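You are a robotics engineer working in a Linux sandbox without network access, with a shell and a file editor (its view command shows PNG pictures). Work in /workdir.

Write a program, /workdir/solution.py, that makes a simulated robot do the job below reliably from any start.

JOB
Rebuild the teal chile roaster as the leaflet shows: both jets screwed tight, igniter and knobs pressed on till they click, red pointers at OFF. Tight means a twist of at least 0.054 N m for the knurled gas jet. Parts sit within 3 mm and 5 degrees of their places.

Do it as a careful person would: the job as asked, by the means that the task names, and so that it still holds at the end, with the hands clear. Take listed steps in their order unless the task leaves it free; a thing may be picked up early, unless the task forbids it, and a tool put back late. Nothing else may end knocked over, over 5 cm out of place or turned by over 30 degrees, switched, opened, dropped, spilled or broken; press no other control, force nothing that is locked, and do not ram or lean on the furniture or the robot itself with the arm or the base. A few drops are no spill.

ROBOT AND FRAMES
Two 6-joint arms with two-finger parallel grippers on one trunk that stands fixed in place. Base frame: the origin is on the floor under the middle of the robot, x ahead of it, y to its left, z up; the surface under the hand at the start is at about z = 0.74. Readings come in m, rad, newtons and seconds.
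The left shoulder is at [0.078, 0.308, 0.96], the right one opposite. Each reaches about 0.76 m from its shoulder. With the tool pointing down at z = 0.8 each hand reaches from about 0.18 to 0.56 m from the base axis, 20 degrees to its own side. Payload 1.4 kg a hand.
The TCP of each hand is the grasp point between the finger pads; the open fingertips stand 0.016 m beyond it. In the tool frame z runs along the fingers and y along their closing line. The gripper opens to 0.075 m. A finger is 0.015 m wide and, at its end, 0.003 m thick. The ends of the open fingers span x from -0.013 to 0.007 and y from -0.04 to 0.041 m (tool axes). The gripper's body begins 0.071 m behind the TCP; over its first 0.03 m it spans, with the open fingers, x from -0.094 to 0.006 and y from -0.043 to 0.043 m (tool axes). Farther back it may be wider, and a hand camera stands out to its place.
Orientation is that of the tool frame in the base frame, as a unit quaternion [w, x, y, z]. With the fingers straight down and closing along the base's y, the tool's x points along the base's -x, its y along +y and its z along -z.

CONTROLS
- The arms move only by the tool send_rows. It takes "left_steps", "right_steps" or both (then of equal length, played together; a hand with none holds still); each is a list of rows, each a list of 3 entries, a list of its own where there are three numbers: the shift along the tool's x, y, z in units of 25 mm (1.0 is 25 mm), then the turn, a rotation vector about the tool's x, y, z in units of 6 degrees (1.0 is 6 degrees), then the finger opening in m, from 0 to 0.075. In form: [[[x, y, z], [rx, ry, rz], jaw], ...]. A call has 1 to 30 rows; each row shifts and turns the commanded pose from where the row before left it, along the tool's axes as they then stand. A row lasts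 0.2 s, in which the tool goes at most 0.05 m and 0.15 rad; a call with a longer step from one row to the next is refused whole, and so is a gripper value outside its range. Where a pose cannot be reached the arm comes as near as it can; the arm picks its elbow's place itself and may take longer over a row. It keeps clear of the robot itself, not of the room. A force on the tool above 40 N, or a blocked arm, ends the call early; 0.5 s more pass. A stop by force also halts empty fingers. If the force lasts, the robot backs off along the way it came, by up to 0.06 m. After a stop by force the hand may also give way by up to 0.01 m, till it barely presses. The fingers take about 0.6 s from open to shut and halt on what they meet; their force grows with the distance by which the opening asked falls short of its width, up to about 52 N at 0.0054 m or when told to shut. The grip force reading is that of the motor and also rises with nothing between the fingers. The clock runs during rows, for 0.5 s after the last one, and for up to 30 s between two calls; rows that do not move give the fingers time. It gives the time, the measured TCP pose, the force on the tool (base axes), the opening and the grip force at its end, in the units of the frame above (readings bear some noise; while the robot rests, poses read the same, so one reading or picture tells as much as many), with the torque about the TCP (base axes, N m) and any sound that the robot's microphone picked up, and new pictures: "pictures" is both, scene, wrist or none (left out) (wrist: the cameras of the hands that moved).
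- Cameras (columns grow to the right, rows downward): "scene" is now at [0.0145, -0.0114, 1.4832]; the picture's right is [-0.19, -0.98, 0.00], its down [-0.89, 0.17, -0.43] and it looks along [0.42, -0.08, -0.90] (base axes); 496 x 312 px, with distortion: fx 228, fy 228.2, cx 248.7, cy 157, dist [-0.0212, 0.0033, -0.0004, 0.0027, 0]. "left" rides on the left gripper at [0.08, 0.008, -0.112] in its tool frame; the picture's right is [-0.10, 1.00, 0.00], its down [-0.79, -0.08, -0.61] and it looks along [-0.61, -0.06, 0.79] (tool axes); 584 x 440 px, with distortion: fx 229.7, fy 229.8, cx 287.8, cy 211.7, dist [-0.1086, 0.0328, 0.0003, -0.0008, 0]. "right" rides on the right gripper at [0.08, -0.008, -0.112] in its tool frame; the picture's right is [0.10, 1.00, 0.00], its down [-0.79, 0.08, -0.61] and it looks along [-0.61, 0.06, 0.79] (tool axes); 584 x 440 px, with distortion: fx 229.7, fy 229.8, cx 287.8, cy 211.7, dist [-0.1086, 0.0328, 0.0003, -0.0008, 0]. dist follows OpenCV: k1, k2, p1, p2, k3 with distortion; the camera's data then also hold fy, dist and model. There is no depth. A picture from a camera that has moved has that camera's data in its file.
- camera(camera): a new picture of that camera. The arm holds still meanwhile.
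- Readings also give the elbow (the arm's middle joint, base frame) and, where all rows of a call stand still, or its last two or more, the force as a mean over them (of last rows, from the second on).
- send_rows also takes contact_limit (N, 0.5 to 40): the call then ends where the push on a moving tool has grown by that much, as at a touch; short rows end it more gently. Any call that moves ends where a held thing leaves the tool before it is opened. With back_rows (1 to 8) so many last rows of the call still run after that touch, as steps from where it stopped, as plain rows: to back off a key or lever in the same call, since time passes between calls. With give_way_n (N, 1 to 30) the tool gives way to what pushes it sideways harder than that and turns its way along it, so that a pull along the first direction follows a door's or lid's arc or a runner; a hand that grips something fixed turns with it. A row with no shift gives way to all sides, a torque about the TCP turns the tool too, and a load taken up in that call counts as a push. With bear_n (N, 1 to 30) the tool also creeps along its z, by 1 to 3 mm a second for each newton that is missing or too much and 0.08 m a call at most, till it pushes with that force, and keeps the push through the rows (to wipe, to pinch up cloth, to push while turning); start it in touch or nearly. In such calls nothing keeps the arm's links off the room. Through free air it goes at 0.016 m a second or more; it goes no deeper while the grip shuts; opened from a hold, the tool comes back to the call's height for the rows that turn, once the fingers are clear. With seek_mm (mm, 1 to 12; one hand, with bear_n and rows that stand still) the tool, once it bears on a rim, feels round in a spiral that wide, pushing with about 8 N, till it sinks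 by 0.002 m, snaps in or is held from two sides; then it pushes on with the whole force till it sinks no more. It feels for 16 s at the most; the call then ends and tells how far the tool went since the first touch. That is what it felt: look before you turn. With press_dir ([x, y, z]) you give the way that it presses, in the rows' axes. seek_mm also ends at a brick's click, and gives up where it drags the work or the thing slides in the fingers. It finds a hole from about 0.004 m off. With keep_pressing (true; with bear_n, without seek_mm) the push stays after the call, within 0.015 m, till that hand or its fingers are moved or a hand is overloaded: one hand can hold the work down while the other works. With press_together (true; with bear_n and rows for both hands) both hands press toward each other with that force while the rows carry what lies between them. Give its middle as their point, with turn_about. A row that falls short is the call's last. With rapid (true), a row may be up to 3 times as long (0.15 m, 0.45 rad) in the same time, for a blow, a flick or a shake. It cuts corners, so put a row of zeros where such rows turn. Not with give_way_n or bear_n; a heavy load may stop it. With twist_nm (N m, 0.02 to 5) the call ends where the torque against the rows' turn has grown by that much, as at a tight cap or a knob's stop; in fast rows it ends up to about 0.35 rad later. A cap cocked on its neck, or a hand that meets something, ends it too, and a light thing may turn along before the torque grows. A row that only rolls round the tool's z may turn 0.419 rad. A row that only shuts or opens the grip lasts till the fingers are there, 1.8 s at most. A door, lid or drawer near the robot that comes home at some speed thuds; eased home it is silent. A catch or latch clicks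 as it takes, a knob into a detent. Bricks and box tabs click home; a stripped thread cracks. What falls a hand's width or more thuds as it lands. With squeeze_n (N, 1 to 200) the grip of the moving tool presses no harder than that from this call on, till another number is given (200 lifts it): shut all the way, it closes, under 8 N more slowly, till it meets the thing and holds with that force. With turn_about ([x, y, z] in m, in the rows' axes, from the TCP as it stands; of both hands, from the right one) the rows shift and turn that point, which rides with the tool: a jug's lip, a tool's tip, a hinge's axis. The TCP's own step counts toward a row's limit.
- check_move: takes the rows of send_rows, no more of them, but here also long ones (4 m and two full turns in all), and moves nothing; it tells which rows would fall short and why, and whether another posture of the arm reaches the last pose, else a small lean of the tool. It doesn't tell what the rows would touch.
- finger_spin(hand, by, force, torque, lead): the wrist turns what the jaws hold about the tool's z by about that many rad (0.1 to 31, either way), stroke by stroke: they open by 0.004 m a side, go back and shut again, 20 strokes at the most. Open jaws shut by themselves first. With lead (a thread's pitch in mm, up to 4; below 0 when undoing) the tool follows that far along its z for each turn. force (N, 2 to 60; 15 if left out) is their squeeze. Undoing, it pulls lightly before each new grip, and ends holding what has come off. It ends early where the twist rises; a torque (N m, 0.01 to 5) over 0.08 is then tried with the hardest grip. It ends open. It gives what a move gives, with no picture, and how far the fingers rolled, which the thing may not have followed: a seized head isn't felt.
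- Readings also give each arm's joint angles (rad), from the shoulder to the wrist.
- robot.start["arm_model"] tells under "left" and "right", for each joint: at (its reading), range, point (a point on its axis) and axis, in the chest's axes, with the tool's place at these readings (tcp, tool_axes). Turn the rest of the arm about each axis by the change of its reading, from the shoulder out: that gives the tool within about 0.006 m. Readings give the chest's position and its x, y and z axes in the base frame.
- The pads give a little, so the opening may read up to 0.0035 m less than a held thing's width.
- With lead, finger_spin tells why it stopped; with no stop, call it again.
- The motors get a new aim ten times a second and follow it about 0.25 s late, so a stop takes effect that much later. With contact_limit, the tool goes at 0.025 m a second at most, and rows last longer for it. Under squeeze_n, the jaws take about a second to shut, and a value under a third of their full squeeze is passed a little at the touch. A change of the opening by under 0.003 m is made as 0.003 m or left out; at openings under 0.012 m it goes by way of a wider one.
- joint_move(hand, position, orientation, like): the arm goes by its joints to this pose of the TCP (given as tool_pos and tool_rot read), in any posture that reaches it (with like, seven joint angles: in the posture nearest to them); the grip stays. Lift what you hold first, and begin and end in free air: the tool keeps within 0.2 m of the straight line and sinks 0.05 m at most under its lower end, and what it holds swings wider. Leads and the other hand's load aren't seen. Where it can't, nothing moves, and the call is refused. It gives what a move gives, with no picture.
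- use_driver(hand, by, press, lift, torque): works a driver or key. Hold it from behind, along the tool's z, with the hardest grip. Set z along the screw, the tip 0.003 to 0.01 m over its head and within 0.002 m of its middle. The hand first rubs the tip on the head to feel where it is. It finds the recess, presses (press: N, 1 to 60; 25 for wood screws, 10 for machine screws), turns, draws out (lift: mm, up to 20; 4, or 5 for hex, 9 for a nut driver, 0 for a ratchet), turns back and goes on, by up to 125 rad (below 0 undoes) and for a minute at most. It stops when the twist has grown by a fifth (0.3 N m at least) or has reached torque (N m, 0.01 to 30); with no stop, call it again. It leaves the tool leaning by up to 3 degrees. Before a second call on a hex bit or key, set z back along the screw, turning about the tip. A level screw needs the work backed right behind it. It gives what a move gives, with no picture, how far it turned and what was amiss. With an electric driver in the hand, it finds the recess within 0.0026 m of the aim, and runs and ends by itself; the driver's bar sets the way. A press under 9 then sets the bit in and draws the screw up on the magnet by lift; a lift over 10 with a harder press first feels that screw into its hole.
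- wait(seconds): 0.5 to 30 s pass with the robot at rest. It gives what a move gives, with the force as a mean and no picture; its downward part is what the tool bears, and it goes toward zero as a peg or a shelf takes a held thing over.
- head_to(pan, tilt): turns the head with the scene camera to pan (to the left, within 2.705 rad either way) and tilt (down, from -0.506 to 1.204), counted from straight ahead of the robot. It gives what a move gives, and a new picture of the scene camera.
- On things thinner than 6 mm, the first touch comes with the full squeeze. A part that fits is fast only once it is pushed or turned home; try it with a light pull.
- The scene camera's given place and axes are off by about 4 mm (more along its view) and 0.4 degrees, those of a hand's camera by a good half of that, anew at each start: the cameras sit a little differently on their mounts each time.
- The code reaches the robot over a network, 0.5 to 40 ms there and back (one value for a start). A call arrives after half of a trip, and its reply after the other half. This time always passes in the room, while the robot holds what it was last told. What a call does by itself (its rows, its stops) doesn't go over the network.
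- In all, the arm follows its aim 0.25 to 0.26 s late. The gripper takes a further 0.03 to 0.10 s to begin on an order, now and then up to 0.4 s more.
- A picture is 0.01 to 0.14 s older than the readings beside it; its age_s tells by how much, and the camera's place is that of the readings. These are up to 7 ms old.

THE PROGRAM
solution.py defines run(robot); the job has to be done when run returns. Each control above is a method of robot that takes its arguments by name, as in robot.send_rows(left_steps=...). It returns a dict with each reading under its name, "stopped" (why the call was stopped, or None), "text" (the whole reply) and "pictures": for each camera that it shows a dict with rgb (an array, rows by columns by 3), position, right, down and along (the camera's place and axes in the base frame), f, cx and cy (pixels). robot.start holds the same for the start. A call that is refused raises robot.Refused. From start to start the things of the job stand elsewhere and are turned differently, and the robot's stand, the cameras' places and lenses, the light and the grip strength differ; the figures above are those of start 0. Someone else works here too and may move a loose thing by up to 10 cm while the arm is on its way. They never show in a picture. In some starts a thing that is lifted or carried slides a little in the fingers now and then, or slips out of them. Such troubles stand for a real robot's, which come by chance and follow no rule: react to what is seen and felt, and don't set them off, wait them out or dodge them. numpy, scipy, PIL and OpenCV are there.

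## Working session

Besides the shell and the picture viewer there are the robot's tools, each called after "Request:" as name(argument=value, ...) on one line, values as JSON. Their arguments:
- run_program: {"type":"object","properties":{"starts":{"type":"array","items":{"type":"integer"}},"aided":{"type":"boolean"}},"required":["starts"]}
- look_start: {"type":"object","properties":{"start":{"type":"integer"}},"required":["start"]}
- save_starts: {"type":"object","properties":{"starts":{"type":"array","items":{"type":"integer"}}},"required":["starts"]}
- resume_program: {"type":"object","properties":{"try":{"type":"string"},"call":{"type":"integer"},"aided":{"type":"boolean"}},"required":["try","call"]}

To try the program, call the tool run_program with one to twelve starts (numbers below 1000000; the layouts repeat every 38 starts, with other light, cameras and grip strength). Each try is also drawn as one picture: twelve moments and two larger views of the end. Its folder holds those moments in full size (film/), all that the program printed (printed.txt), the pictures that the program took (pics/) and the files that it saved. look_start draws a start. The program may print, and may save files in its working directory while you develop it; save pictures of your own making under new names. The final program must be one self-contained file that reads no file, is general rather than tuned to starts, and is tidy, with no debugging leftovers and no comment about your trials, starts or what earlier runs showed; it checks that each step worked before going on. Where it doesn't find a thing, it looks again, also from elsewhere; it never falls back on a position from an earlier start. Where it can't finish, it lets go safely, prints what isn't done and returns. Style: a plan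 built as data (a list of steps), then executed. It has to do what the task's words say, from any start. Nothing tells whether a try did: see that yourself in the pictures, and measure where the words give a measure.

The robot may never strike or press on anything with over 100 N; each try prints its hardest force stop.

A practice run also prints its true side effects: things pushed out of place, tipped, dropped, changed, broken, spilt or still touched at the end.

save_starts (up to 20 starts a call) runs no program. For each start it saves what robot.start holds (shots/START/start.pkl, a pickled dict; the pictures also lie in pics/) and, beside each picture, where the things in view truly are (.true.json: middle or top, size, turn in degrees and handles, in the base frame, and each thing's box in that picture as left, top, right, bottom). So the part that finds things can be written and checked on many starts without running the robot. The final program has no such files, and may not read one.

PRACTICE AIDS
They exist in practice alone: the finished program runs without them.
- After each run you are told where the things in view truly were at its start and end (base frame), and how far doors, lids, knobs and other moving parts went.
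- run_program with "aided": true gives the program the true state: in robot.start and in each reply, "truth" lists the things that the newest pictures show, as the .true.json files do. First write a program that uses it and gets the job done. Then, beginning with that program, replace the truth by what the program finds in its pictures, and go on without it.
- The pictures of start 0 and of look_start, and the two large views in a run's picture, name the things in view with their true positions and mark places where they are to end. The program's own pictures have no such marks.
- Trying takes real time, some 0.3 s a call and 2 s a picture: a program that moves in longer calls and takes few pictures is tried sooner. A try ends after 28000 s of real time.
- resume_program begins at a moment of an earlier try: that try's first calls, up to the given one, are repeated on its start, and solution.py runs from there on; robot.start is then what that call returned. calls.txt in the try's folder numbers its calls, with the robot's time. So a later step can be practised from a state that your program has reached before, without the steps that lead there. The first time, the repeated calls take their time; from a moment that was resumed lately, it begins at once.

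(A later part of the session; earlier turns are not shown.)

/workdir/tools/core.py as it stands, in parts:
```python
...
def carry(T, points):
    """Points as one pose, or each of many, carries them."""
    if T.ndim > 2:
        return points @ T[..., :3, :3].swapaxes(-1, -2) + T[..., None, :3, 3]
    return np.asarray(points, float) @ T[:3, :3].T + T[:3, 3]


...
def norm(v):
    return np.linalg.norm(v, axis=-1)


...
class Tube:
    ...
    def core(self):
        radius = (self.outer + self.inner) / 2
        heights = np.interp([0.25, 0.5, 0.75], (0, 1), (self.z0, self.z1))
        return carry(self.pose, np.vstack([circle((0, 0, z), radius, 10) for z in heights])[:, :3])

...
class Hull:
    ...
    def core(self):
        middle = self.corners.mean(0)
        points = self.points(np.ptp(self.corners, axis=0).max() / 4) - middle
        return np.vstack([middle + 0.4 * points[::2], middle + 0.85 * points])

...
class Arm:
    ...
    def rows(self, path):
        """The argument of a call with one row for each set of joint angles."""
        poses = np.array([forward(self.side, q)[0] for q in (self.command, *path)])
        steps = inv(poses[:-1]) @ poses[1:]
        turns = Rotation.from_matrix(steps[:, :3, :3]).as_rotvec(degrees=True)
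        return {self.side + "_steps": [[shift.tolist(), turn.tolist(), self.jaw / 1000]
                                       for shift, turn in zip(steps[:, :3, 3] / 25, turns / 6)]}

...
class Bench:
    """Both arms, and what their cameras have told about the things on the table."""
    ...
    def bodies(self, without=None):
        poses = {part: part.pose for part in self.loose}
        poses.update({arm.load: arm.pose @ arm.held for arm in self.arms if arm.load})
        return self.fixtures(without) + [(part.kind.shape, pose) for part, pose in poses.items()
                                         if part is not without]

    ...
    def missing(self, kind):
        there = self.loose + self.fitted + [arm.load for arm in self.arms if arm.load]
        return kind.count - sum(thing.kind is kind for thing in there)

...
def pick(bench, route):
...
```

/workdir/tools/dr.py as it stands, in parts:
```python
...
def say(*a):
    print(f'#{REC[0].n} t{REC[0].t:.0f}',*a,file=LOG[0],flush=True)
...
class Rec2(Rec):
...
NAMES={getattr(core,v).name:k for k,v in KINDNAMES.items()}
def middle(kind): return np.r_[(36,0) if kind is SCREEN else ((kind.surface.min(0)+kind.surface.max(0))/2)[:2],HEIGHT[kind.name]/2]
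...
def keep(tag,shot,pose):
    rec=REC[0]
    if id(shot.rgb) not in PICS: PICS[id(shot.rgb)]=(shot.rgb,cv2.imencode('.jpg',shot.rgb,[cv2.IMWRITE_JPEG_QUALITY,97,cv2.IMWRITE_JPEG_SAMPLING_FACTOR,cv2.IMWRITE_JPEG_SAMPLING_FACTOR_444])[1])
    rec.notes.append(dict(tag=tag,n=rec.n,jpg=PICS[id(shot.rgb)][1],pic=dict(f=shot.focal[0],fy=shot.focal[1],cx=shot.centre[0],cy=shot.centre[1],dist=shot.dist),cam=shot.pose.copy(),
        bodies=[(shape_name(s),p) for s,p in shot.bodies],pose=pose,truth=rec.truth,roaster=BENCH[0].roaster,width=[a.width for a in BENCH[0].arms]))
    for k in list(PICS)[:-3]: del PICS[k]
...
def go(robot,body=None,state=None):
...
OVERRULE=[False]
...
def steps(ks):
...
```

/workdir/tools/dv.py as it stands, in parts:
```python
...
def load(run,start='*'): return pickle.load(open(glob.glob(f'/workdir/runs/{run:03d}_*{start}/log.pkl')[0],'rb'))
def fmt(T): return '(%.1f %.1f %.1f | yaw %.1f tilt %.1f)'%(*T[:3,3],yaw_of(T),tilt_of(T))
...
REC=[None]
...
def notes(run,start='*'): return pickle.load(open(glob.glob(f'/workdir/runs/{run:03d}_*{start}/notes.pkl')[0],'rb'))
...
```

```bash
cd /workdir/tools; cat >> dr.py <<'E'
# injected drops
DROP=[None]; import random
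def inject(chance,seed):
    rng=random.Random(seed); pick=core.pick; done=set(); plain=Rec2.__getattr__
    def pick2(bench,route):
        key=len(bench.fitted); close=core.close_on
        def close2(*a):
            r=close(*a)
            if key not in done and rng.random()<chance.get(route.kind,0.6): DROP[0]=[route.arm,rng.randint(4,25)]
            done.add(key); return r
        core.close_on=close2
        try: pick(bench,route)
        finally: core.close_on=close
    core.pick=pick2
    def send_rows(s,**k):
        call=plain(s,'send_rows'); d=DROP[0]
        if d and not d[0].load: DROP[0]=d=None
        if not d or d[0].side+'_steps' not in k: return call(**k)
        arm=d[0]; key=arm.side+'_steps'; rows=k[key]
        if len(rows)<=d[1]: d[1]-=len(rows); return call(**k)
        DROP[0]=None; n=min(d[1],26); still=[[0,0,0],[0,0,0]]; jaw=min(0.075,(arm.width+14)/1000)
        r=call(**{key:rows[:n]+[[*row[:2],jaw] for row in (rows[n:n+2]+[still,still,still])[:3]]})
        say('INJECTED',arm.load.kind.name,fmt(arm.pose),'->',np.array(r[arm.side+'_tool_pos'])*1000)
        r=call(**{key:[[*still,0.0]]})
        with suppress(s.Refused): r=plain(s,'joint_move')(hand=arm.side,position=r[arm.side+'_tool_pos'],orientation=r[arm.side+'_tool_rot'],like=r[arm.side+'_joint angles'])
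        return dict(r,stopped='the held thing left the tool (injected)')
    Rec2.send_rows=send_rows
_stock=core.Bench.take_stock
def stock2(self,arm,shot):
    if any(self.traces.values()):
        keep('search',shot,np.eye(4)); REC[0].notes[-1]['missing']=[k.name for k in KINDS if self.missing(k)]
        for k in KINDS:
            if self.missing(k):
                known=[carry(p,middle(k)) for s,p in self.bodies() if s is k.shape]
                for t in REC[0].truth:
                    if t['name']==NAMES[k.name] and all(norm(1000*np.array(t['centre'])-c)>15 for c in known): say('missing',k.name,'truly',1000*np.array(t['centre']),t['yaw'],t['tilt'])
    return _stock(self,arm,shot)
core.Bench.take_stock=stock2
E
cat > h_drop.py <<'E'
import sys; sys.path.insert(0,'/workdir/tools')
from dr import *
def run(robot):
    core.PATIENCE=6; OVERRULE[0]=False; CAP[0]=330
    inject({SCREEN:1,SUPPORT:0.4,KNOB:0.5,JET:0.5},os.getcwd())
    go(robot,steps(range(15)))
E
cat > h_q.py <<'E'
import sys; sys.path.insert(0,'/workdir/tools')
from dr import *
def run(robot):
    core.PATIENCE=6; OVERRULE[0]=False; CAP[0]=200
    inject({SCREEN:1,SUPPORT:1,KNOB:0.5,JET:0.5},os.getcwd())
    go(robot,steps([8,14]))
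E
cp h_q.py ../solution.py; cat fake.py | head -40
```

```text
import sys; sys.path.insert(0,'/workdir/tools')
from dv import *
core.note=lambda *a:None
START=pickle.load(open('/workdir/shots/0/start.pkl','rb'))
def fake_bench(s,drag=True,L=None,flip=0):
    b=Bench(Fake(START)); L=L or layout(s); c=b.calibration; rng=np.random.default_rng(s)
    R=true_roaster(L)
    if drag: R[0,3]=352 if abs(yaw_of(R))<90 else 327
    c.put(ROASTER,R,1,1)
    sup=sorted([part_pose(t) for t in L if t['name']=='pan support'],key=lambda T:T[1,3])
    S=sup[0]@at(0,109,-6); S=at(*S[:2,3],740,wrap(yaw_of(S),180)); c.put(STAND,S,1,1); c.put(BOARD,at(S[0,3]+112,S[1,3]+590,740),1,1)
    for t in L:
        if t['name'] in KINDNAMES:
            T=part_pose(t); k=kind_of(t)
            if k is IGNITER and t['tilt']>45: T=at(*(1000*np.array(t['centre'][:2])),740,t['yaw']+180*flip)@at(3,0,0)@k.rests[1]
            if k is KNOB: T=T@at(0,0,0,rng.choice([0,180]))
            if k is not SUPPORT: b.loose.append(Part(k,T))
    b.loose+=[Part(SUPPORT,h) for h in b.homes(SUPPORT)]
    for k in(JET,IGNITER):
        for h in b.homes(k):
            if b.missing(k) and all(norm((p.pose-h)[:3,3])>10 for p in b.loose): b.loose.append(Part(k,h))
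    return b
def lean(T): return np.degrees(np.arccos(-T[2,2]))*(1 if T[2,0]<=0 else -1)
def plan(b,step):
    txt=''
    for n in range(5):
        r=min((Route(b,p,step) for p in b.loose if p.kind is step.kind),key=lambda r:r.cost)
        if r.cost>HOPELESS: txt+=' FAIL%.0f'%r.cost; break
        a=r.arm; W=r.part.pose@r.grasp; a.hold=r.grip; a.held=inv(r.grasp); a.load=r.part; b.loose.remove(r.part)
        d=Route(b,r.part,step); a.load=None; b.loose.append(r.part); V=d.station@r.grasp
        txt+=('%.0f'%r.cost if n==0 else '+')+a.side[0].upper()+'%s%.0f/%.1f>%.0f'%('abc'[step.kind.grips.index(r.grip)],lean(W),a.angles(W)[2],lean(V))
        r.part.pose=d.station
        if d.final: break
    b.loose.remove(r.part); b.fitted.append(step); return txt
if __name__=='__main__':
    for s in map(int,sys.argv[1:]):
        b=fake_bench(s); t0=time.time()
        print(s,' '.join(plan(b,step) for step in PLAN),'t%.0f'%(time.time()-t0),flush=True)
```

```bash
cd /workdir/tools; python fake.py 24 8 23 2>&1 | cut -c1-420; cat > h_q.py <<'E'
import sys; sys.path.insert(0,'/workdir/tools')
from dr import *
GROUPS={0:[0,1,2],1:[3,4,5,6,7],2:[8,9,10,12,14]}
STARTS={27:0,32:0,11:0,5:0,1:1,14:1,22:1,33:1,24:2,8:2,37:2,9:2}
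def run(robot):
    core.PATIENCE=6; OVERRULE[0]=False; CAP[0]=330
    inject({k:1 for k in KINDS},os.getcwd())
    go(robot,steps(GROUPS[STARTS[int(os.getcwd().split('start')[-1])]]))
E
cp h_q.py ../solution.py
```

```text
24 0Ra0/1.4>0 0Ra0/1.1>0 82Ra40/2.4>40+Rb-20/1.7>70 19La45/0.9>45 13La35/1.0>35 0La0/1.5>0 9La-15/2.2>-15 8La-20/1.0>-20 35Ra0/1.2>0+Ra10/1.7>10 13Ra-5/1.0>-5 5Ra0/1.1>0 2Ra5/1.1>5 9La10/1.4>10 11La20/1.2>20 17Ra45/1.0>45 t16
8 1Ra0/1.1>0 4Ra-5/1.1>-5 0Rc0/1.2>0 49Lb60/0.8>60 25La45/0.8>45 0La0/1.2>0 11La25/1.1>25 9La20/1.0>20 32Ra5/1.1>5+La0/1.5>0 3Ra5/1.1>5 13Ra0/0.9>0 2Ra5/1.0>5 7Lb20/1.6>20 26La0/1.3>0 19Ra45/0.9>45 t6
23 0Ra0/1.1>0 0Ra0/1.2>0 24Rb45/2.2>-45 49Lb60/0.7>60 22La45/0.9>45 0La0/1.1>0 13La35/1.1>35 9La25/1.1>25 7Ra15/1.3>15 7Ra15/1.2>15 20Ra10/0.9>10 65Ra15/1.0>15+La0/0.8>0 25La0/1.6>0+Ra0/1.1>0 29La5/1.0>5+Ra0/1.1>0 87Ra50/0.8>50+Ra5/1.0>5 t10
```

Request:
run_program(starts=[27,32,11,5,1,14,22,33,24,8,37,9], aided=true)

```text
start 27: the program ran to its end; ended at 1167 s after 628 calls; force stops 0; side effects: none; picture: runs/053_start27/film.png
truly, at the start (base frame, m): chile roaster middle [0.541, 0.047, 0.779], turned -96.0 degrees; burner body middle [0.647, 0.271, 0.767], turned -90.0 degrees; large flame ring middle [0.647, 0.417, 0.753], turned -90.0 degrees; large flame cover middle [0.498, 0.415, 0.752], turned -90.0 degrees; small flame cover middle [0.53, 0.305, 0.753], turned -90.0 degrees; pan support middle [0.464, -0.235, 0.784], turned -180.0 degrees; pan support middle [0.464, -0.275, 0.784], turned -180.0 degrees; pan support middle [0.464, -0.315, 0.784], turned -180.0 degrees; pan support middle [0.464, -0.355, 0.784], turned -180.0 degrees; roasting screen middle [0.622, -0.25,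 0.758], turned -90.0 degrees; knurled gas jet middle [0.422, -0.135, 0.77], turned -90.0 degrees; knurled gas jet middle [0.468, -0.135, 0.77], turned -90.0 degrees; spark igniter middle [0.504, -0.165, 0.746], turned -133.0 degrees; gas knob middle [0.445, 0.237, 0.76], turned -65.0 degrees; gas knob middle [0.445, 0.309, 0.76], turned -125.0 degrees; parts stand middle [0.445, -0.245, 0.751], turned -90.0 degrees
truly, at the end (base frame, m): chile roaster middle [0.332, 0.043, 0.779], turned -91.0 degrees; burner body middle [0.647, 0.271, 0.767], turned -90.0 degrees; large flame ring middle [0.647, 0.417, 0.753], turned -90.0 degrees; large flame cover middle [0.498, 0.415, 0.752], turned -90.0 degrees; small flame ring middle [0.53, 0.233, 0.753], turned -90.0 degrees; small flame cover middle [0.53, 0.305, 0.753], turned -90.0 degrees; pan support middle [0.464, -0.235, 0.784], turned -180.0 degrees; pan support middle [0.464, -0.275, 0.784], turned -180.0 degrees; pan support middle [0.464, -0.315, 0.784], turned -180.0 degrees; pan support middle [0.464, -0.355, 0.784], turned -180.0 degrees; roasting screen middle [0.622, -0.25, 0.758], turned -90.0 degrees; knurled gas jet middle [0.354, 0.02, 0.808], turned -158.0 degrees; knurled gas jet middle [0.355, 0.064, 0.808], turned 142.0 degrees; spark igniter middle [0.28, 0.044, 0.817], turned -42.0 degrees; gas knob middle [0.445, 0.237, 0.76], turned -65.0 degrees; gas knob middle [0.445, 0.309, 0.76], turned -125.0 degrees

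start 32: the program ran to its end; ended at 1041 s after 580 calls; force stops 0; side effects: none; picture: runs/053_start32/film.png
truly, at the start (base frame, m): chile roaster middle [0.573, 0.05, 0.779], turned -90.0 degrees; burner body middle [0.657, 0.265, 0.767], turned 25.0 degrees; large flame ring middle [0.7, 0.423, 0.753], turned -176.0 degrees; large flame cover middle [0.498, 0.415, 0.752], turned -90.0 degrees; small flame ring middle [0.391, 0.395, 0.75], turned -7.0 degrees; small flame cover middle [0.515, 0.288, 0.753], turned -142.0 degrees; pan support middle [0.464, -0.235, 0.784], turned -180.0 degrees; pan support middle [0.464, -0.275, 0.784], turned -180.0 degrees; pan support middle [0.464, -0.315, 0.784], turned -180.0 degrees; pan support middle [0.464, -0.355, 0.784], turned -180.0 degrees; roasting screen middle [0.622, -0.25, 0.758], turned -90.0 degrees; knurled gas jet middle [0.422, -0.135, 0.77], turned -90.0 degrees; knurled gas jet middle [0.468, -0.135, 0.77], turned -90.0 degrees; spark igniter middle [0.497, -0.199, 0.746], turned -96.0 degrees; gas knob middle [0.39, 0.254, 0.754], turned 118.0 degrees; gas knob middle [0.353, 0.321, 0.754], turned -77.0 degrees
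truly, at the end (base frame, m): chile roaster middle [0.334, 0.055, 0.779], turned -83.0 degrees; burner body middle [0.657, 0.265, 0.767], turned 25.0 degrees; large flame ring middle [0.7, 0.423, 0.753], turned -176.0 degrees; large flame cover middle [0.498, 0.415, 0.752], turned -90.0 degrees; small flame ring middle [0.391, 0.395, 0.75], turned -7.0 degrees; small flame cover middle [0.515, 0.288, 0.753], turned -142.0 degrees; pan support middle [0.464, -0.235, 0.784], turned -180.0 degrees; pan support middle [0.464, -0.275, 0.784], turned -180.0 degrees; pan support middle [0.464, -0.315, 0.784], turned -180.0 degrees; pan support middle [0.464, -0.355, 0.784], turned -180.0 degrees; roasting screen middle [0.622, -0.25, 0.758], turned -90.0 degrees; knurled gas jet middle [0.353, 0.079, 0.808], turned -136.0 degrees; knurled gas jet middle [0.358, 0.035, 0.808], turned -56.0 degrees; spark igniter middle [0.282, 0.049, 0.817], turned 145.0 degrees; gas knob middle [0.39, 0.254, 0.754], turned 118.0 degrees; gas knob middle [0.353, 0.321, 0.754], turned -77.0 degrees

start 11: the program ran to its end; ended at 1055 s after 576 calls; force stops 0; side effects: none; picture: runs/053_start11/film.png
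truly, at the start (base frame, m): chile roaster middle [0.568, -0.013, 0.779], turned -88.0 degrees; burner body middle [0.647, 0.221, 0.767], turned -90.0 degrees; large flame ring middle [0.63, 0.349, 0.753], turned -91.0 degrees; large flame cover middle [0.454, 0.371, 0.752], turned -87.0 degrees; small flame ring middle [0.53, 0.183, 0.753], turned -90.0 degrees; small flame cover middle [0.546, 0.245, 0.753], turned -173.0 degrees; pan support middle [0.464, -0.285, 0.784], turned -180.0 degrees; pan support middle [0.464, -0.325, 0.784], turned -180.0 degrees; pan support middle [0.464, -0.365, 0.784], turned -180.0 degrees; pan support middle [0.464, -0.405, 0.784], turned -180.0 degrees; roasting screen middle [0.626, -0.401, 0.758], turned 89.0 degrees; knurled gas jet middle [0.422, -0.185, 0.77], turned -90.0 degrees; knurled gas jet middle [0.468, -0.185, 0.77], turned -90.0 degrees; spark igniter middle [0.389, -0.229, 0.746], turned 139.0 degrees; gas knob middle [0.469, 0.174, 0.76], turned -133.0 degrees; gas knob middle [0.477, 0.26, 0.76], turned -178.0 degrees
truly, at the end (base frame, m): chile roaster middle [0.331, -0.013, 0.779], turned -94.0 degrees; burner body middle [0.647, 0.221, 0.767], turned -90.0 degrees; large flame ring middle [0.63, 0.349, 0.753], turned -91.0 degrees; large flame cover middle [0.454, 0.371, 0.752], turned -87.0 degrees; small flame ring middle [0.53, 0.183, 0.753], turned -90.0 degrees; small flame cover middle [0.546, 0.245, 0.753], turned -173.0 degrees; pan support middle [0.464, -0.285, 0.784], turned -180.0 degrees; pan support middle [0.464, -0.325, 0.784], turned -180.0 degrees; pan support middle [0.464, -0.365, 0.784], turned -180.0 degrees; pan support middle [0.464, -0.405, 0.784], turned -180.0 degrees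; roasting screen middle [0.626, -0.401, 0.758], turned 89.0 degrees; knurled gas jet middle [0.354, 0.007, 0.808], turned 27.0 degrees; knurled gas jet middle [0.353, -0.035, 0.815], turned -50.0 degrees; spark igniter middle [0.279, -0.01, 0.817], turned 131.0 degrees; gas knob middle [0.469, 0.174, 0.76], turned -133.0 degrees; gas knob middle [0.477, 0.26, 0.76], turned -178.0 degrees

start 5: the program ran to its end; ended at 927 s after 508 calls; force stops 0; side effects: none; picture: runs/053_start5/film.png
truly, at the start (base frame, m): chile roaster middle [0.624, -0.004, 0.779], turned -89.0 degrees; burner body middle [0.723, 0.238, 0.767], turned -92.0 degrees; large flame ring middle [0.697, 0.367, 0.753], turned -90.0 degrees; large flame cover middle [0.548, 0.365, 0.752], turned -90.0 degrees; small flame ring middle [0.389, 0.274, 0.747], turned -140.0 degrees; small flame cover middle [0.615, 0.211, 0.753], turned -176.0 degrees; pan support middle [0.514, -0.285, 0.784], turned -180.0 degrees; pan support middle [0.514, -0.325, 0.784], turned -180.0 degrees; pan support middle [0.514, -0.365, 0.784], turned -180.0 degrees; pan support middle [0.514, -0.405, 0.784], turned -180.0 degrees; roasting screen middle [0.668, -0.31, 0.758], turned -90.0 degrees; knurled gas jet middle [0.472, -0.185, 0.77], turned -90.0 degrees; knurled gas jet middle [0.518, -0.185, 0.77], turned -90.0 degrees; spark igniter middle [0.495, -0.235, 0.769], turned -90.0 degrees; gas knob middle [0.495, 0.187, 0.76], turned -65.0 degrees; gas knob middle [0.495, 0.259, 0.76], turned -125.0 degrees
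truly, at the end (base frame, m): chile roaster middle [0.34, -0.003, 0.779], turned -95.0 degrees; burner body middle [0.723, 0.238, 0.767], turned -92.0 degrees; large flame ring middle [0.697, 0.367, 0.753], turned -90.0 degrees; large flame cover middle [0.548, 0.365, 0.752], turned -90.0 degrees; small flame ring middle [0.389, 0.274, 0.747], turned -140.0 degrees; small flame cover middle [0.615, 0.211, 0.753], turned -176.0 degrees; pan support middle [0.514, -0.285, 0.784], turned -180.0 degrees; pan support middle [0.514, -0.325, 0.784], turned -180.0 degrees; pan support middle [0.514, -0.365, 0.784], turned -180.0 degrees; pan support middle [0.514, -0.405, 0.784], turned -180.0 degrees; roasting screen middle [0.668, -0.31, 0.758], turned -90.0 degrees; knurled gas jet middle [0.378, 0.023, 0.807], turned 176.0 degrees; knurled gas jet middle [0.36, -0.027, 0.808], turned 89.0 degrees; spark igniter middle [0.288, 0.002, 0.817], turned 109.0 degrees; gas knob middle [0.495, 0.187, 0.76], turned -65.0 degrees; gas knob middle [0.495, 0.259, 0.76], turned -125.0 degrees

start 1: the program ran to its end; ended at 969 s after 544 calls; force stops 0; side effects: none; picture: runs/053_start1/film.png
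truly, at the start (base frame, m): chile roaster middle [0.61, 0.001, 0.779], turned -90.0 degrees; burner body middle [0.763, 0.207, 0.767], turned -91.0 degrees; large flame ring middle [0.718, 0.36, 0.753], turned -88.0 degrees; large flame cover middle [0.548, 0.365, 0.752], turned -90.0 degrees; small flame ring middle [0.6, 0.181, 0.753], turned 127.0 degrees; small flame cover middle [0.401, 0.355, 0.747], turned -110.0 degrees; pan support middle [0.514, -0.285, 0.784], turned -180.0 degrees; pan support middle [0.514, -0.325, 0.784], turned -180.0 degrees; pan support middle [0.514, -0.365, 0.784], turned -180.0 degrees; pan support middle [0.514, -0.405, 0.784], turned -180.0 degrees; roasting screen middle [0.672, -0.3, 0.758], turned -90.0 degrees; knurled gas jet middle [0.472, -0.185, 0.77], turned -90.0 degrees; knurled gas jet middle [0.518, -0.185, 0.77], turned -90.0 degrees; spark igniter middle [0.443, -0.264, 0.746], turned 89.0 degrees; gas knob middle [0.524, 0.19, 0.76], turned -151.0 degrees; gas knob middle [0.495, 0.259, 0.76], turned -125.0 degrees
truly, at the end (base frame, m): chile roaster middle [0.344, 0.006, 0.779], turned -83.0 degrees; burner body middle [0.365, 0.008, 0.822], turned -82.0 degrees; large flame cover middle [0.364, 0.008, 0.838], turned 171.0 degrees; small flame ring middle [0.366, 0.008, 0.843], turned 89.0 degrees; small flame cover middle [0.366, 0.008, 0.851], turned 54.0 degrees; pan support middle [0.514, -0.285, 0.784], turned -180.0 degrees; pan support middle [0.514, -0.325, 0.784], turned -180.0 degrees; pan support middle [0.514, -0.365, 0.784], turned -180.0 degrees; pan support middle [0.514, -0.405, 0.784], turned -180.0 degrees; roasting screen middle [0.672, -0.3, 0.758], turned -90.0 degrees; knurled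 gas jet middle [0.472, -0.185, 0.77], turned -90.0 degrees; knurled gas jet middle [0.518, -0.185, 0.77], turned -90.0 degrees; spark igniter middle [0.443, -0.264, 0.746], turned 89.0 degrees; gas knob middle [0.524, 0.19, 0.76], turned -151.0 degrees; gas knob middle [0.495, 0.259, 0.76], turned -125.0 degrees; mill spindle middle [0.495, 0.498, 0.838], turned -90.0 degrees

start 14: the program ran to its end; ended at 605 s after 349 calls; force stops 0; side effects: roaster outer cap was dropped, not set down; roaster outer crown was dropped, not set down; roaster inner cap was dropped, not set down; picture: runs/053_start14/film.png
truly, at the start (base frame, m): chile roaster middle [0.547, 0.0, 0.779], turned -91.0 degrees; burner body middle [0.647, 0.221, 0.767], turned -90.0 degrees; large flame ring middle [0.689, 0.362, 0.753], turned -92.0 degrees; large flame cover middle [0.498, 0.365, 0.752], turned -90.0 degrees; small flame ring middle [0.38, 0.174, 0.747], turned -59.0 degrees; small flame cover middle [0.53, 0.263, 0.753], turned -27.0 degrees; pan support middle [0.464, -0.285, 0.784], turned -180.0 degrees; pan support middle [0.464, -0.325, 0.784], turned -180.0 degrees; pan support middle [0.464, -0.365, 0.784], turned -180.0 degrees; pan support middle [0.464, -0.405, 0.784], turned -180.0 degrees; roasting screen middle [0.622, -0.316, 0.758], turned -89.0 degrees; knurled gas jet middle [0.422, -0.185, 0.77], turned -90.0 degrees; knurled gas jet middle [0.468, -0.185, 0.77], turned -90.0 degrees; spark igniter middle [0.445, -0.235, 0.769], turned -90.0 degrees; gas knob middle [0.462, 0.177, 0.76], turned -161.0 degrees; gas knob middle [0.402, 0.294, 0.758], turned 91.0 degrees
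truly, at the end (base frame, m): chile roaster middle [0.333, 0.0, 0.779], turned -87.0 degrees; burner body middle [0.355, 0.002, 0.822], turned -87.0 degrees; large flame ring middle [0.354, 0.001, 0.831], turned 137.0 degrees; large flame cover middle [0.355, 0.001, 0.838], turned -91.0 degrees; small flame ring middle [0.355, 0.001, 0.843], turned -46.0 degrees; small flame cover middle [0.356, 0.001, 0.851], turned 4.0 degrees; pan support middle [0.464, -0.285, 0.784], turned -180.0 degrees; pan support middle [0.464, -0.325, 0.784], turned -180.0 degrees; pan support middle [0.464, -0.365, 0.784], turned -180.0 degrees; pan support middle [0.464, -0.405, 0.784], turned -180.0 degrees; roasting screen middle [0.622, -0.316, 0.758], turned -89.0 degrees; knurled gas jet middle [0.422, -0.185, 0.77], turned -90.0 degrees; knurled gas jet middle [0.468, -0.185, 0.77], turned -90.0 degrees; spark igniter middle [0.445, -0.235, 0.769], turned -90.0 degrees; gas knob middle [0.462, 0.177, 0.76], turned -161.0 degrees; gas knob middle [0.402, 0.294, 0.758], turned 91.0 degrees

start 22: the program ran to its end; ended at 739 s after 401 calls; force stops 0; side effects: none; picture: runs/053_start22/film.png
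truly, at the start (base frame, m): chile roaster middle [0.589, -0.053, 0.779], turned -88.0 degrees; burner body middle [0.734, 0.174, 0.767], turned -98.0 degrees; large flame ring middle [0.697, 0.317, 0.753], turned -90.0 degrees; large flame cover middle [0.464, 0.328, 0.752], turned 109.0 degrees; small flame ring middle [0.433, 0.203, 0.747], turned -166.0 degrees; small flame cover middle [0.587, 0.257, 0.753], turned -60.0 degrees; pan support middle [0.514, -0.335, 0.784], turned -180.0 degrees; pan support middle [0.514, -0.375, 0.784], turned -180.0 degrees; pan support middle [0.514, -0.415, 0.784], turned -180.0 degrees; pan support middle [0.514, -0.455, 0.784], turned -180.0 degrees; roasting screen middle [0.672, -0.35, 0.758], turned -90.0 degrees; knurled gas jet middle [0.472, -0.235, 0.77], turned -90.0 degrees; knurled gas jet middle [0.518, -0.235, 0.77], turned -90.0 degrees; spark igniter middle [0.495, -0.285, 0.769], turned -90.0 degrees; gas knob middle [0.478, 0.14, 0.76], turned -28.0 degrees; gas knob middle [0.599, 0.188, 0.76], turned 9.0 degrees
truly, at the end (base frame, m): chile roaster middle [0.335, -0.057, 0.779], turned -97.0 degrees; burner body middle [0.358, -0.059, 0.822], turned -96.0 degrees; large flame cover middle [0.357, -0.059, 0.838], turned 37.0 degrees; small flame ring middle [0.357, -0.06, 0.843], turned 67.0 degrees; small flame cover middle [0.357, -0.06, 0.851], turned 39.0 degrees; pan support middle [0.514, -0.335, 0.784], turned -180.0 degrees; pan support middle [0.514, -0.375, 0.784], turned -180.0 degrees; pan support middle [0.514, -0.415, 0.784], turned -180.0 degrees; pan support middle [0.514, -0.455, 0.784], turned -180.0 degrees; roasting screen middle [0.672, -0.35, 0.758], turned -90.0 degrees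; knurled gas jet middle [0.472, -0.235, 0.77], turned -90.0 degrees; knurled gas jet middle [0.518, -0.235, 0.77], turned -90.0 degrees; spark igniter middle [0.495, -0.285, 0.769], turned -90.0 degrees; gas knob middle [0.454, 0.131, 0.759], turned -25.0 degrees; gas knob middle [0.599, 0.188, 0.76], turned 9.0 degrees; mill spindle middle [0.495, 0.448, 0.838], turned -90.0 degrees

start 33: the program ran to its end; ended at 768 s after 416 calls; force stops 0; side effects: none; picture: runs/053_start33/film.png
truly, at the start (base frame, m): chile roaster middle [0.515, 0.013, 0.779], turned 91.0 degrees; burner body middle [0.647, 0.221, 0.767], turned -90.0 degrees; large flame ring middle [0.698, 0.366, 0.753], turned -14.0 degrees; large flame cover middle [0.538, 0.367, 0.752], turned -100.0 degrees; small flame ring middle [0.53, 0.183, 0.753], turned -90.0 degrees; small flame cover middle [0.53, 0.255, 0.753], turned -90.0 degrees; pan support middle [0.466, -0.295, 0.784], turned -177.0 degrees; pan support middle [0.469, -0.335, 0.784], turned -177.0 degrees; pan support middle [0.471, -0.375, 0.784], turned -177.0 degrees; pan support middle [0.473, -0.415, 0.784], turned -177.0 degrees; roasting screen middle [0.622, -0.3, 0.758], turned -90.0 degrees; knurled gas jet middle [0.419, -0.198, 0.77], turned -87.0 degrees; knurled gas jet middle [0.465, -0.195, 0.77], turned -87.0 degrees; spark igniter middle [0.5, -0.23, 0.746], turned 133.0 degrees; gas knob middle [0.445, 0.187, 0.76], turned -65.0 degrees; gas knob middle [0.435, 0.271, 0.76], turned -92.0 degrees
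truly, at the end (base frame, m): chile roaster middle [0.351, 0.011, 0.779], turned 89.0 degrees; burner body middle [0.328, 0.011, 0.822], turned 89.0 degrees; large flame cover middle [0.328, 0.012, 0.838], turned -166.0 degrees; small flame ring middle [0.365, 0.075, 0.818], turned 136.0 degrees; small flame cover middle [0.33, 0.012, 0.85], turned 179.0 degrees; pan support middle [0.466, -0.295, 0.784], turned -177.0 degrees; pan support middle [0.469, -0.335, 0.784], turned -177.0 degrees; pan support middle [0.471, -0.375, 0.784], turned -177.0 degrees; pan support middle [0.473, -0.415, 0.784], turned -177.0 degrees; roasting screen middle [0.622, -0.3, 0.758], turned -90.0 degrees; knurled gas jet middle [0.419, -0.198, 0.77], turned -87.0 degrees; knurled gas jet middle [0.465, -0.195, 0.77], turned -87.0 degrees; spark igniter middle [0.5, -0.23, 0.746], turned 133.0 degrees; gas knob middle [0.445, 0.187, 0.76], turned -65.0 degrees; gas knob middle [0.435, 0.271, 0.76], turned -92.0 degrees; mill spindle middle [0.445, 0.498, 0.838], turned -90.0 degrees

start 24: the program ran to its end; ended at 989 s after 527 calls; force stops 0; side effects: none; picture: runs/053_start24/film.png
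truly, at the start (base frame, m): chile roaster middle [0.554, -0.101, 0.779], turned -87.0 degrees; burner body middle [0.647, 0.121, 0.767], turned -90.0 degrees; large flame ring middle [0.647, 0.267, 0.753], turned -90.0 degrees; large flame cover middle [0.498, 0.265, 0.752], turned -90.0 degrees; small flame ring middle [0.342, 0.259, 0.747], turned -54.0 degrees; small flame cover middle [0.53, 0.155, 0.753], turned -90.0 degrees; pan support middle [0.468, -0.38, 0.784], turned 178.0 degrees; pan support middle [0.467, -0.42, 0.784], turned 178.0 degrees; pan support middle [0.466, -0.46, 0.784], turned 178.0 degrees; pan support middle [0.464, -0.5, 0.784], turned 178.0 degrees; roasting screen middle [0.623, -0.398, 0.758], turned -91.0 degrees; knurled gas jet middle [0.429, -0.279, 0.77], turned -92.0 degrees; knurled gas jet middle [0.475, -0.28, 0.77], turned -92.0 degrees; spark igniter middle [0.4, -0.307, 0.746], turned -110.0 degrees; gas knob middle [0.485, 0.078, 0.76], turned -69.0 degrees; gas knob middle [0.445, 0.159, 0.76], turned -125.0 degrees
truly, at the end (base frame, m): chile roaster middle [0.332, -0.105, 0.779], turned -95.0 degrees; burner body middle [0.647, 0.121, 0.767], turned -90.0 degrees; large flame ring middle [0.647, 0.267, 0.753], turned -90.0 degrees; large flame cover middle [0.498, 0.265, 0.752], turned -90.0 degrees; small flame ring middle [0.342, 0.259, 0.747], turned -54.0 degrees; small flame cover middle [0.53, 0.155, 0.753], turned -90.0 degrees; pan support middle [0.453, -0.273, 0.766], turned -168.0 degrees; pan support middle [0.416, -0.055, 0.839], turned 40.0 degrees; pan support middle [0.405, -0.168, 0.839], turned -50.0 degrees; pan support middle [0.414, -0.324, 0.766], turned -67.0 degrees; roasting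 screen middle [0.291, -0.156, 0.85], turned -106.0 degrees; knurled gas jet middle [0.412, -0.272, 0.77], turned -87.0 degrees; knurled gas jet middle [0.455, -0.274, 0.77], turned -12.0 degrees; spark igniter middle [0.4, -0.307, 0.746], turned -110.0 degrees; gas knob middle [0.485, 0.078, 0.76], turned -69.0 degrees; gas knob middle [0.221, -0.04, 0.816], turned -95.0 degrees

start 8: the program ran to its end; ended at 1458 s after 762 calls; force stops 0; side effects: none; picture: runs/053_start8/film.png
truly, at the start (base frame, m): chile roaster middle [0.623, 0.05, 0.779], turned -90.0 degrees; burner body middle [0.731, 0.264, 0.767], turned -109.0 degrees; large flame ring middle [0.697, 0.417, 0.753], turned -90.0 degrees; large flame cover middle [0.548, 0.415, 0.752], turned -90.0 degrees; small flame ring middle [0.58, 0.233, 0.753], turned -90.0 degrees; small flame cover middle [0.58, 0.305, 0.753], turned -90.0 degrees; pan support middle [0.514, -0.235, 0.784], turned -180.0 degrees; pan support middle [0.514, -0.275, 0.784], turned -180.0 degrees; pan support middle [0.514, -0.315, 0.784], turned -180.0 degrees; pan support middle [0.514, -0.355, 0.784], turned -180.0 degrees; roasting screen middle [0.672, -0.25, 0.758], turned -90.0 degrees; knurled gas jet middle [0.472, -0.135, 0.77], turned -90.0 degrees; knurled gas jet middle [0.518, -0.135, 0.77], turned -90.0 degrees; spark igniter middle [0.495, -0.185, 0.769], turned -90.0 degrees; gas knob middle [0.495, 0.237, 0.76], turned -65.0 degrees; gas knob middle [0.445, 0.302, 0.757], turned -25.0 degrees
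truly, at the end (base frame, m): chile roaster middle [0.331, 0.055, 0.779], turned -83.0 degrees; burner body middle [0.731, 0.264, 0.767], turned -109.0 degrees; large flame ring middle [0.697, 0.417, 0.753], turned -90.0 degrees; large flame cover middle [0.548, 0.415, 0.752], turned -90.0 degrees; small flame ring middle [0.58, 0.233, 0.753], turned -90.0 degrees; small flame cover middle [0.58, 0.305, 0.753], turned -90.0 degrees; pan support middle [0.402, 0.123, 0.839], turned 52.0 degrees; pan support middle [0.284, 0.055, 0.814], turned -175.0 degrees; pan support middle [0.522, -0.325, 0.785], turned -179.0 degrees; pan support middle [0.508, -0.361, 0.766], turned -129.0 degrees; roasting screen middle [0.672, -0.25, 0.758], turned -90.0 degrees; knurled gas jet middle [0.476, -0.148, 0.77], turned -89.0 degrees; knurled gas jet middle [0.522, -0.147, 0.77], turned -89.0 degrees; spark igniter middle [0.501, -0.198, 0.769], turned -87.0 degrees; gas knob middle [0.495, 0.237, 0.76], turned -65.0 degrees; gas knob middle [0.209, 0.095, 0.816], turned -83.0 degrees

start 37: the program ran to its end; ended at 1435 s after 703 calls; force stops 1, the hardest at 40 N; side effects: none; picture: runs/053_start37/film.png
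truly, at the start (base frame, m): chile roaster middle [0.573, 0.0, 0.779], turned -90.0 degrees; burner body middle [0.681, 0.211, 0.767], turned 71.0 degrees; large flame ring middle [0.647, 0.367, 0.753], turned -90.0 degrees; large flame cover middle [0.498, 0.365, 0.752], turned -90.0 degrees; small flame ring middle [0.36, 0.324, 0.747], turned 103.0 degrees; small flame cover middle [0.53, 0.255, 0.753], turned -90.0 degrees; pan support middle [0.466, -0.281, 0.784], turned 180.0 degrees; pan support middle [0.465, -0.321, 0.784], turned 180.0 degrees; pan support middle [0.465, -0.361, 0.784], turned 180.0 degrees; pan support middle [0.465, -0.401, 0.784], turned 180.0 degrees; roasting screen middle [0.624, -0.288, 0.758], turned -90.0 degrees; knurled gas jet middle [0.424, -0.181, 0.77], turned -90.0 degrees; knurled gas jet middle [0.47, -0.181, 0.77], turned -90.0 degrees; spark igniter middle [0.447, -0.231, 0.769], turned -90.0 degrees; gas knob middle [0.386, 0.177, 0.754], turned 165.0 degrees; gas knob middle [0.445, 0.259, 0.76], turned -125.0 degrees
truly, at the end (base frame, m): chile roaster middle [0.477, -0.09, 0.779], turned -42.0 degrees; burner body middle [0.681, 0.211, 0.767], turned 71.0 degrees; large flame ring middle [0.647, 0.367, 0.753], turned -90.0 degrees; large flame cover middle [0.498, 0.365, 0.752], turned -90.0 degrees; small flame ring middle [0.36, 0.324, 0.747], turned 103.0 degrees; small flame cover middle [0.53, 0.255, 0.753], turned -90.0 degrees; pan support middle [0.547, -0.54, 0.784], turned 143.0 degrees; pan support middle [0.41, -0.077, 0.839], turned -177.0 degrees; pan support middle [0.499, -0.604, 0.784], turned 143.0 degrees; pan support middle [0.474, -0.635, 0.784], turned 143.0 degrees; roasting screen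 middle [0.655, -0.367, 0.758], turned -81.0 degrees; knurled gas jet middle [0.575, -0.432, 0.77], turned -126.0 degrees; knurled gas jet middle [0.611, -0.46, 0.77], turned -127.0 degrees; spark igniter middle [0.562, -0.489, 0.769], turned -140.0 degrees; gas knob middle [0.386, 0.177, 0.754], turned 165.0 degrees; gas knob middle [0.447, 0.258, 0.76], turned -125.0 degrees

start 9: the program ran to its end; ended at 1437 s after 734 calls; force stops 0; side effects: none; picture: runs/053_start9/film.png
truly, at the start (base frame, m): chile roaster middle [0.512, -0.002, 0.779], turned 89.0 degrees; burner body middle [0.647, 0.221, 0.767], turned -90.0 degrees; large flame ring middle [0.647, 0.367, 0.753], turned -90.0 degrees; large flame cover middle [0.498, 0.365, 0.752], turned -90.0 degrees; small flame ring middle [0.53, 0.183, 0.753], turned -90.0 degrees; small flame cover middle [0.53, 0.255, 0.753], turned -90.0 degrees; pan support middle [0.464, -0.285, 0.784], turned 180.0 degrees; pan support middle [0.464, -0.325, 0.784], turned 180.0 degrees; pan support middle [0.464, -0.365, 0.784], turned 180.0 degrees; pan support middle [0.464, -0.405, 0.784], turned 180.0 degrees; roasting screen middle [0.62, -0.322, 0.758], turned -94.0 degrees; knurled gas jet middle [0.422, -0.185, 0.77], turned -90.0 degrees; knurled gas jet middle [0.468, -0.185, 0.77], turned -90.0 degrees; spark igniter middle [0.389, -0.239, 0.746], turned 137.0 degrees; gas knob middle [0.445, 0.187, 0.76], turned -65.0 degrees; gas knob middle [0.445, 0.259, 0.76], turned -125.0 degrees
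truly, at the end (base frame, m): chile roaster middle [0.346, 0.0, 0.779], turned 86.0 degrees; burner body middle [0.647, 0.221, 0.767], turned -90.0 degrees; large flame ring middle [0.647, 0.367, 0.753], turned -90.0 degrees; large flame cover middle [0.498, 0.365, 0.752], turned -90.0 degrees; small flame ring middle [0.53, 0.183, 0.753], turned -90.0 degrees; small flame cover middle [0.53, 0.255, 0.753], turned -90.0 degrees; pan support middle [0.336, -0.018, 0.837], turned -60.0 degrees; pan support middle [0.264, -0.052, 0.839], turned -139.0 degrees; pan support middle [0.464, -0.363, 0.761], turned -176.0 degrees; pan support middle [0.378, -0.059, 0.839], turned -48.0 degrees; roasting screen middle [0.62, -0.134, 0.747], turned -155.0 degrees; knurled gas jet middle [0.397, -0.188, 0.77], turned -85.0 degrees; knurled gas jet middle [0.443, -0.184, 0.77], turned -85.0 degrees; spark igniter middle [0.36, -0.234, 0.746], turned 151.0 degrees; gas knob middle [0.445, 0.185, 0.76], turned -67.0 degrees; gas knob middle [0.459, -0.062, 0.816], turned 85.0 degrees
```

```bash
cd /workdir; ls; ls src tools; wc -l src/*; ls runs 2>/dev/null | tail -5
```

```text
pics
runs
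shots
solution.py
src
src_046
src_049
src_old
start0
tools
v
src:
05_dev.py
10_geometry.py
20_arm.py
30_solids.py
40_vision.py
50_roaster.py
51_hand.py
52_models.py
54_parts.py
60_calibration.py
70_arm.py
80_bench.py
82_route.py
84_skills.py
90_plan.py
95_run.py

tools:
__pycache__
b32_1.pkl
b32_11.pkl
b32_12.pkl
b32_17.pkl
b32_4.pkl
b32_6.pkl
b32_7.pkl
b32_9.pkl
build.py
bundle.py
bundle2.py
core.py
d32.pkl
dev.py
dims.py
dr.py
drops.py
dv.py
e1.py
e2.py
e3.py
ed.py
eng.py
err1.py
err2.py
ev.py
fake.py
fing.py
geo1.pkl
geo1.py
geo2.pkl
geo2.py
h_drop.py
h_full.py
h_q.py
hier.py
hist.py
lg.py
mkset.py
mont.py
nv.py
oor.py
pm.py
pr.sh
raw.py
set32.pkl
studies.pkl
study_res.pkl
sw33_1.pkl
sw33_6.pkl
sweep.py
t_det.py
t_insp.py
t_load.py
t_over.py
t_plan.py
t_rim.py
t_scr.py
t_scr2.py
t_slide.py
t_stock.py
t_study.py
t_study2.py
t_study3.py
t_study4.py
t_study5.py
t_study6.py
t_watch.py
t_yaw.py
tv.py
vis.py
     4 src/05_dev.py
    87 src/10_geometry.py
    55 src/20_arm.py
   182 src/30_solids.py
   198 src/40_vision.py
    81 src/50_roaster.py
    72 src/51_hand.py
    88 src/52_models.py
   166 src/54_parts.py
    87 src/60_calibration.py
   199 src/70_arm.py
   443 src/80_bench.py
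   116 src/82_route.py
   456 src/84_skills.py
    31 src/90_plan.py
    82 src/95_run.py
  2347 total
053_start33
053_start37
053_start5
053_start8
053_start9
```

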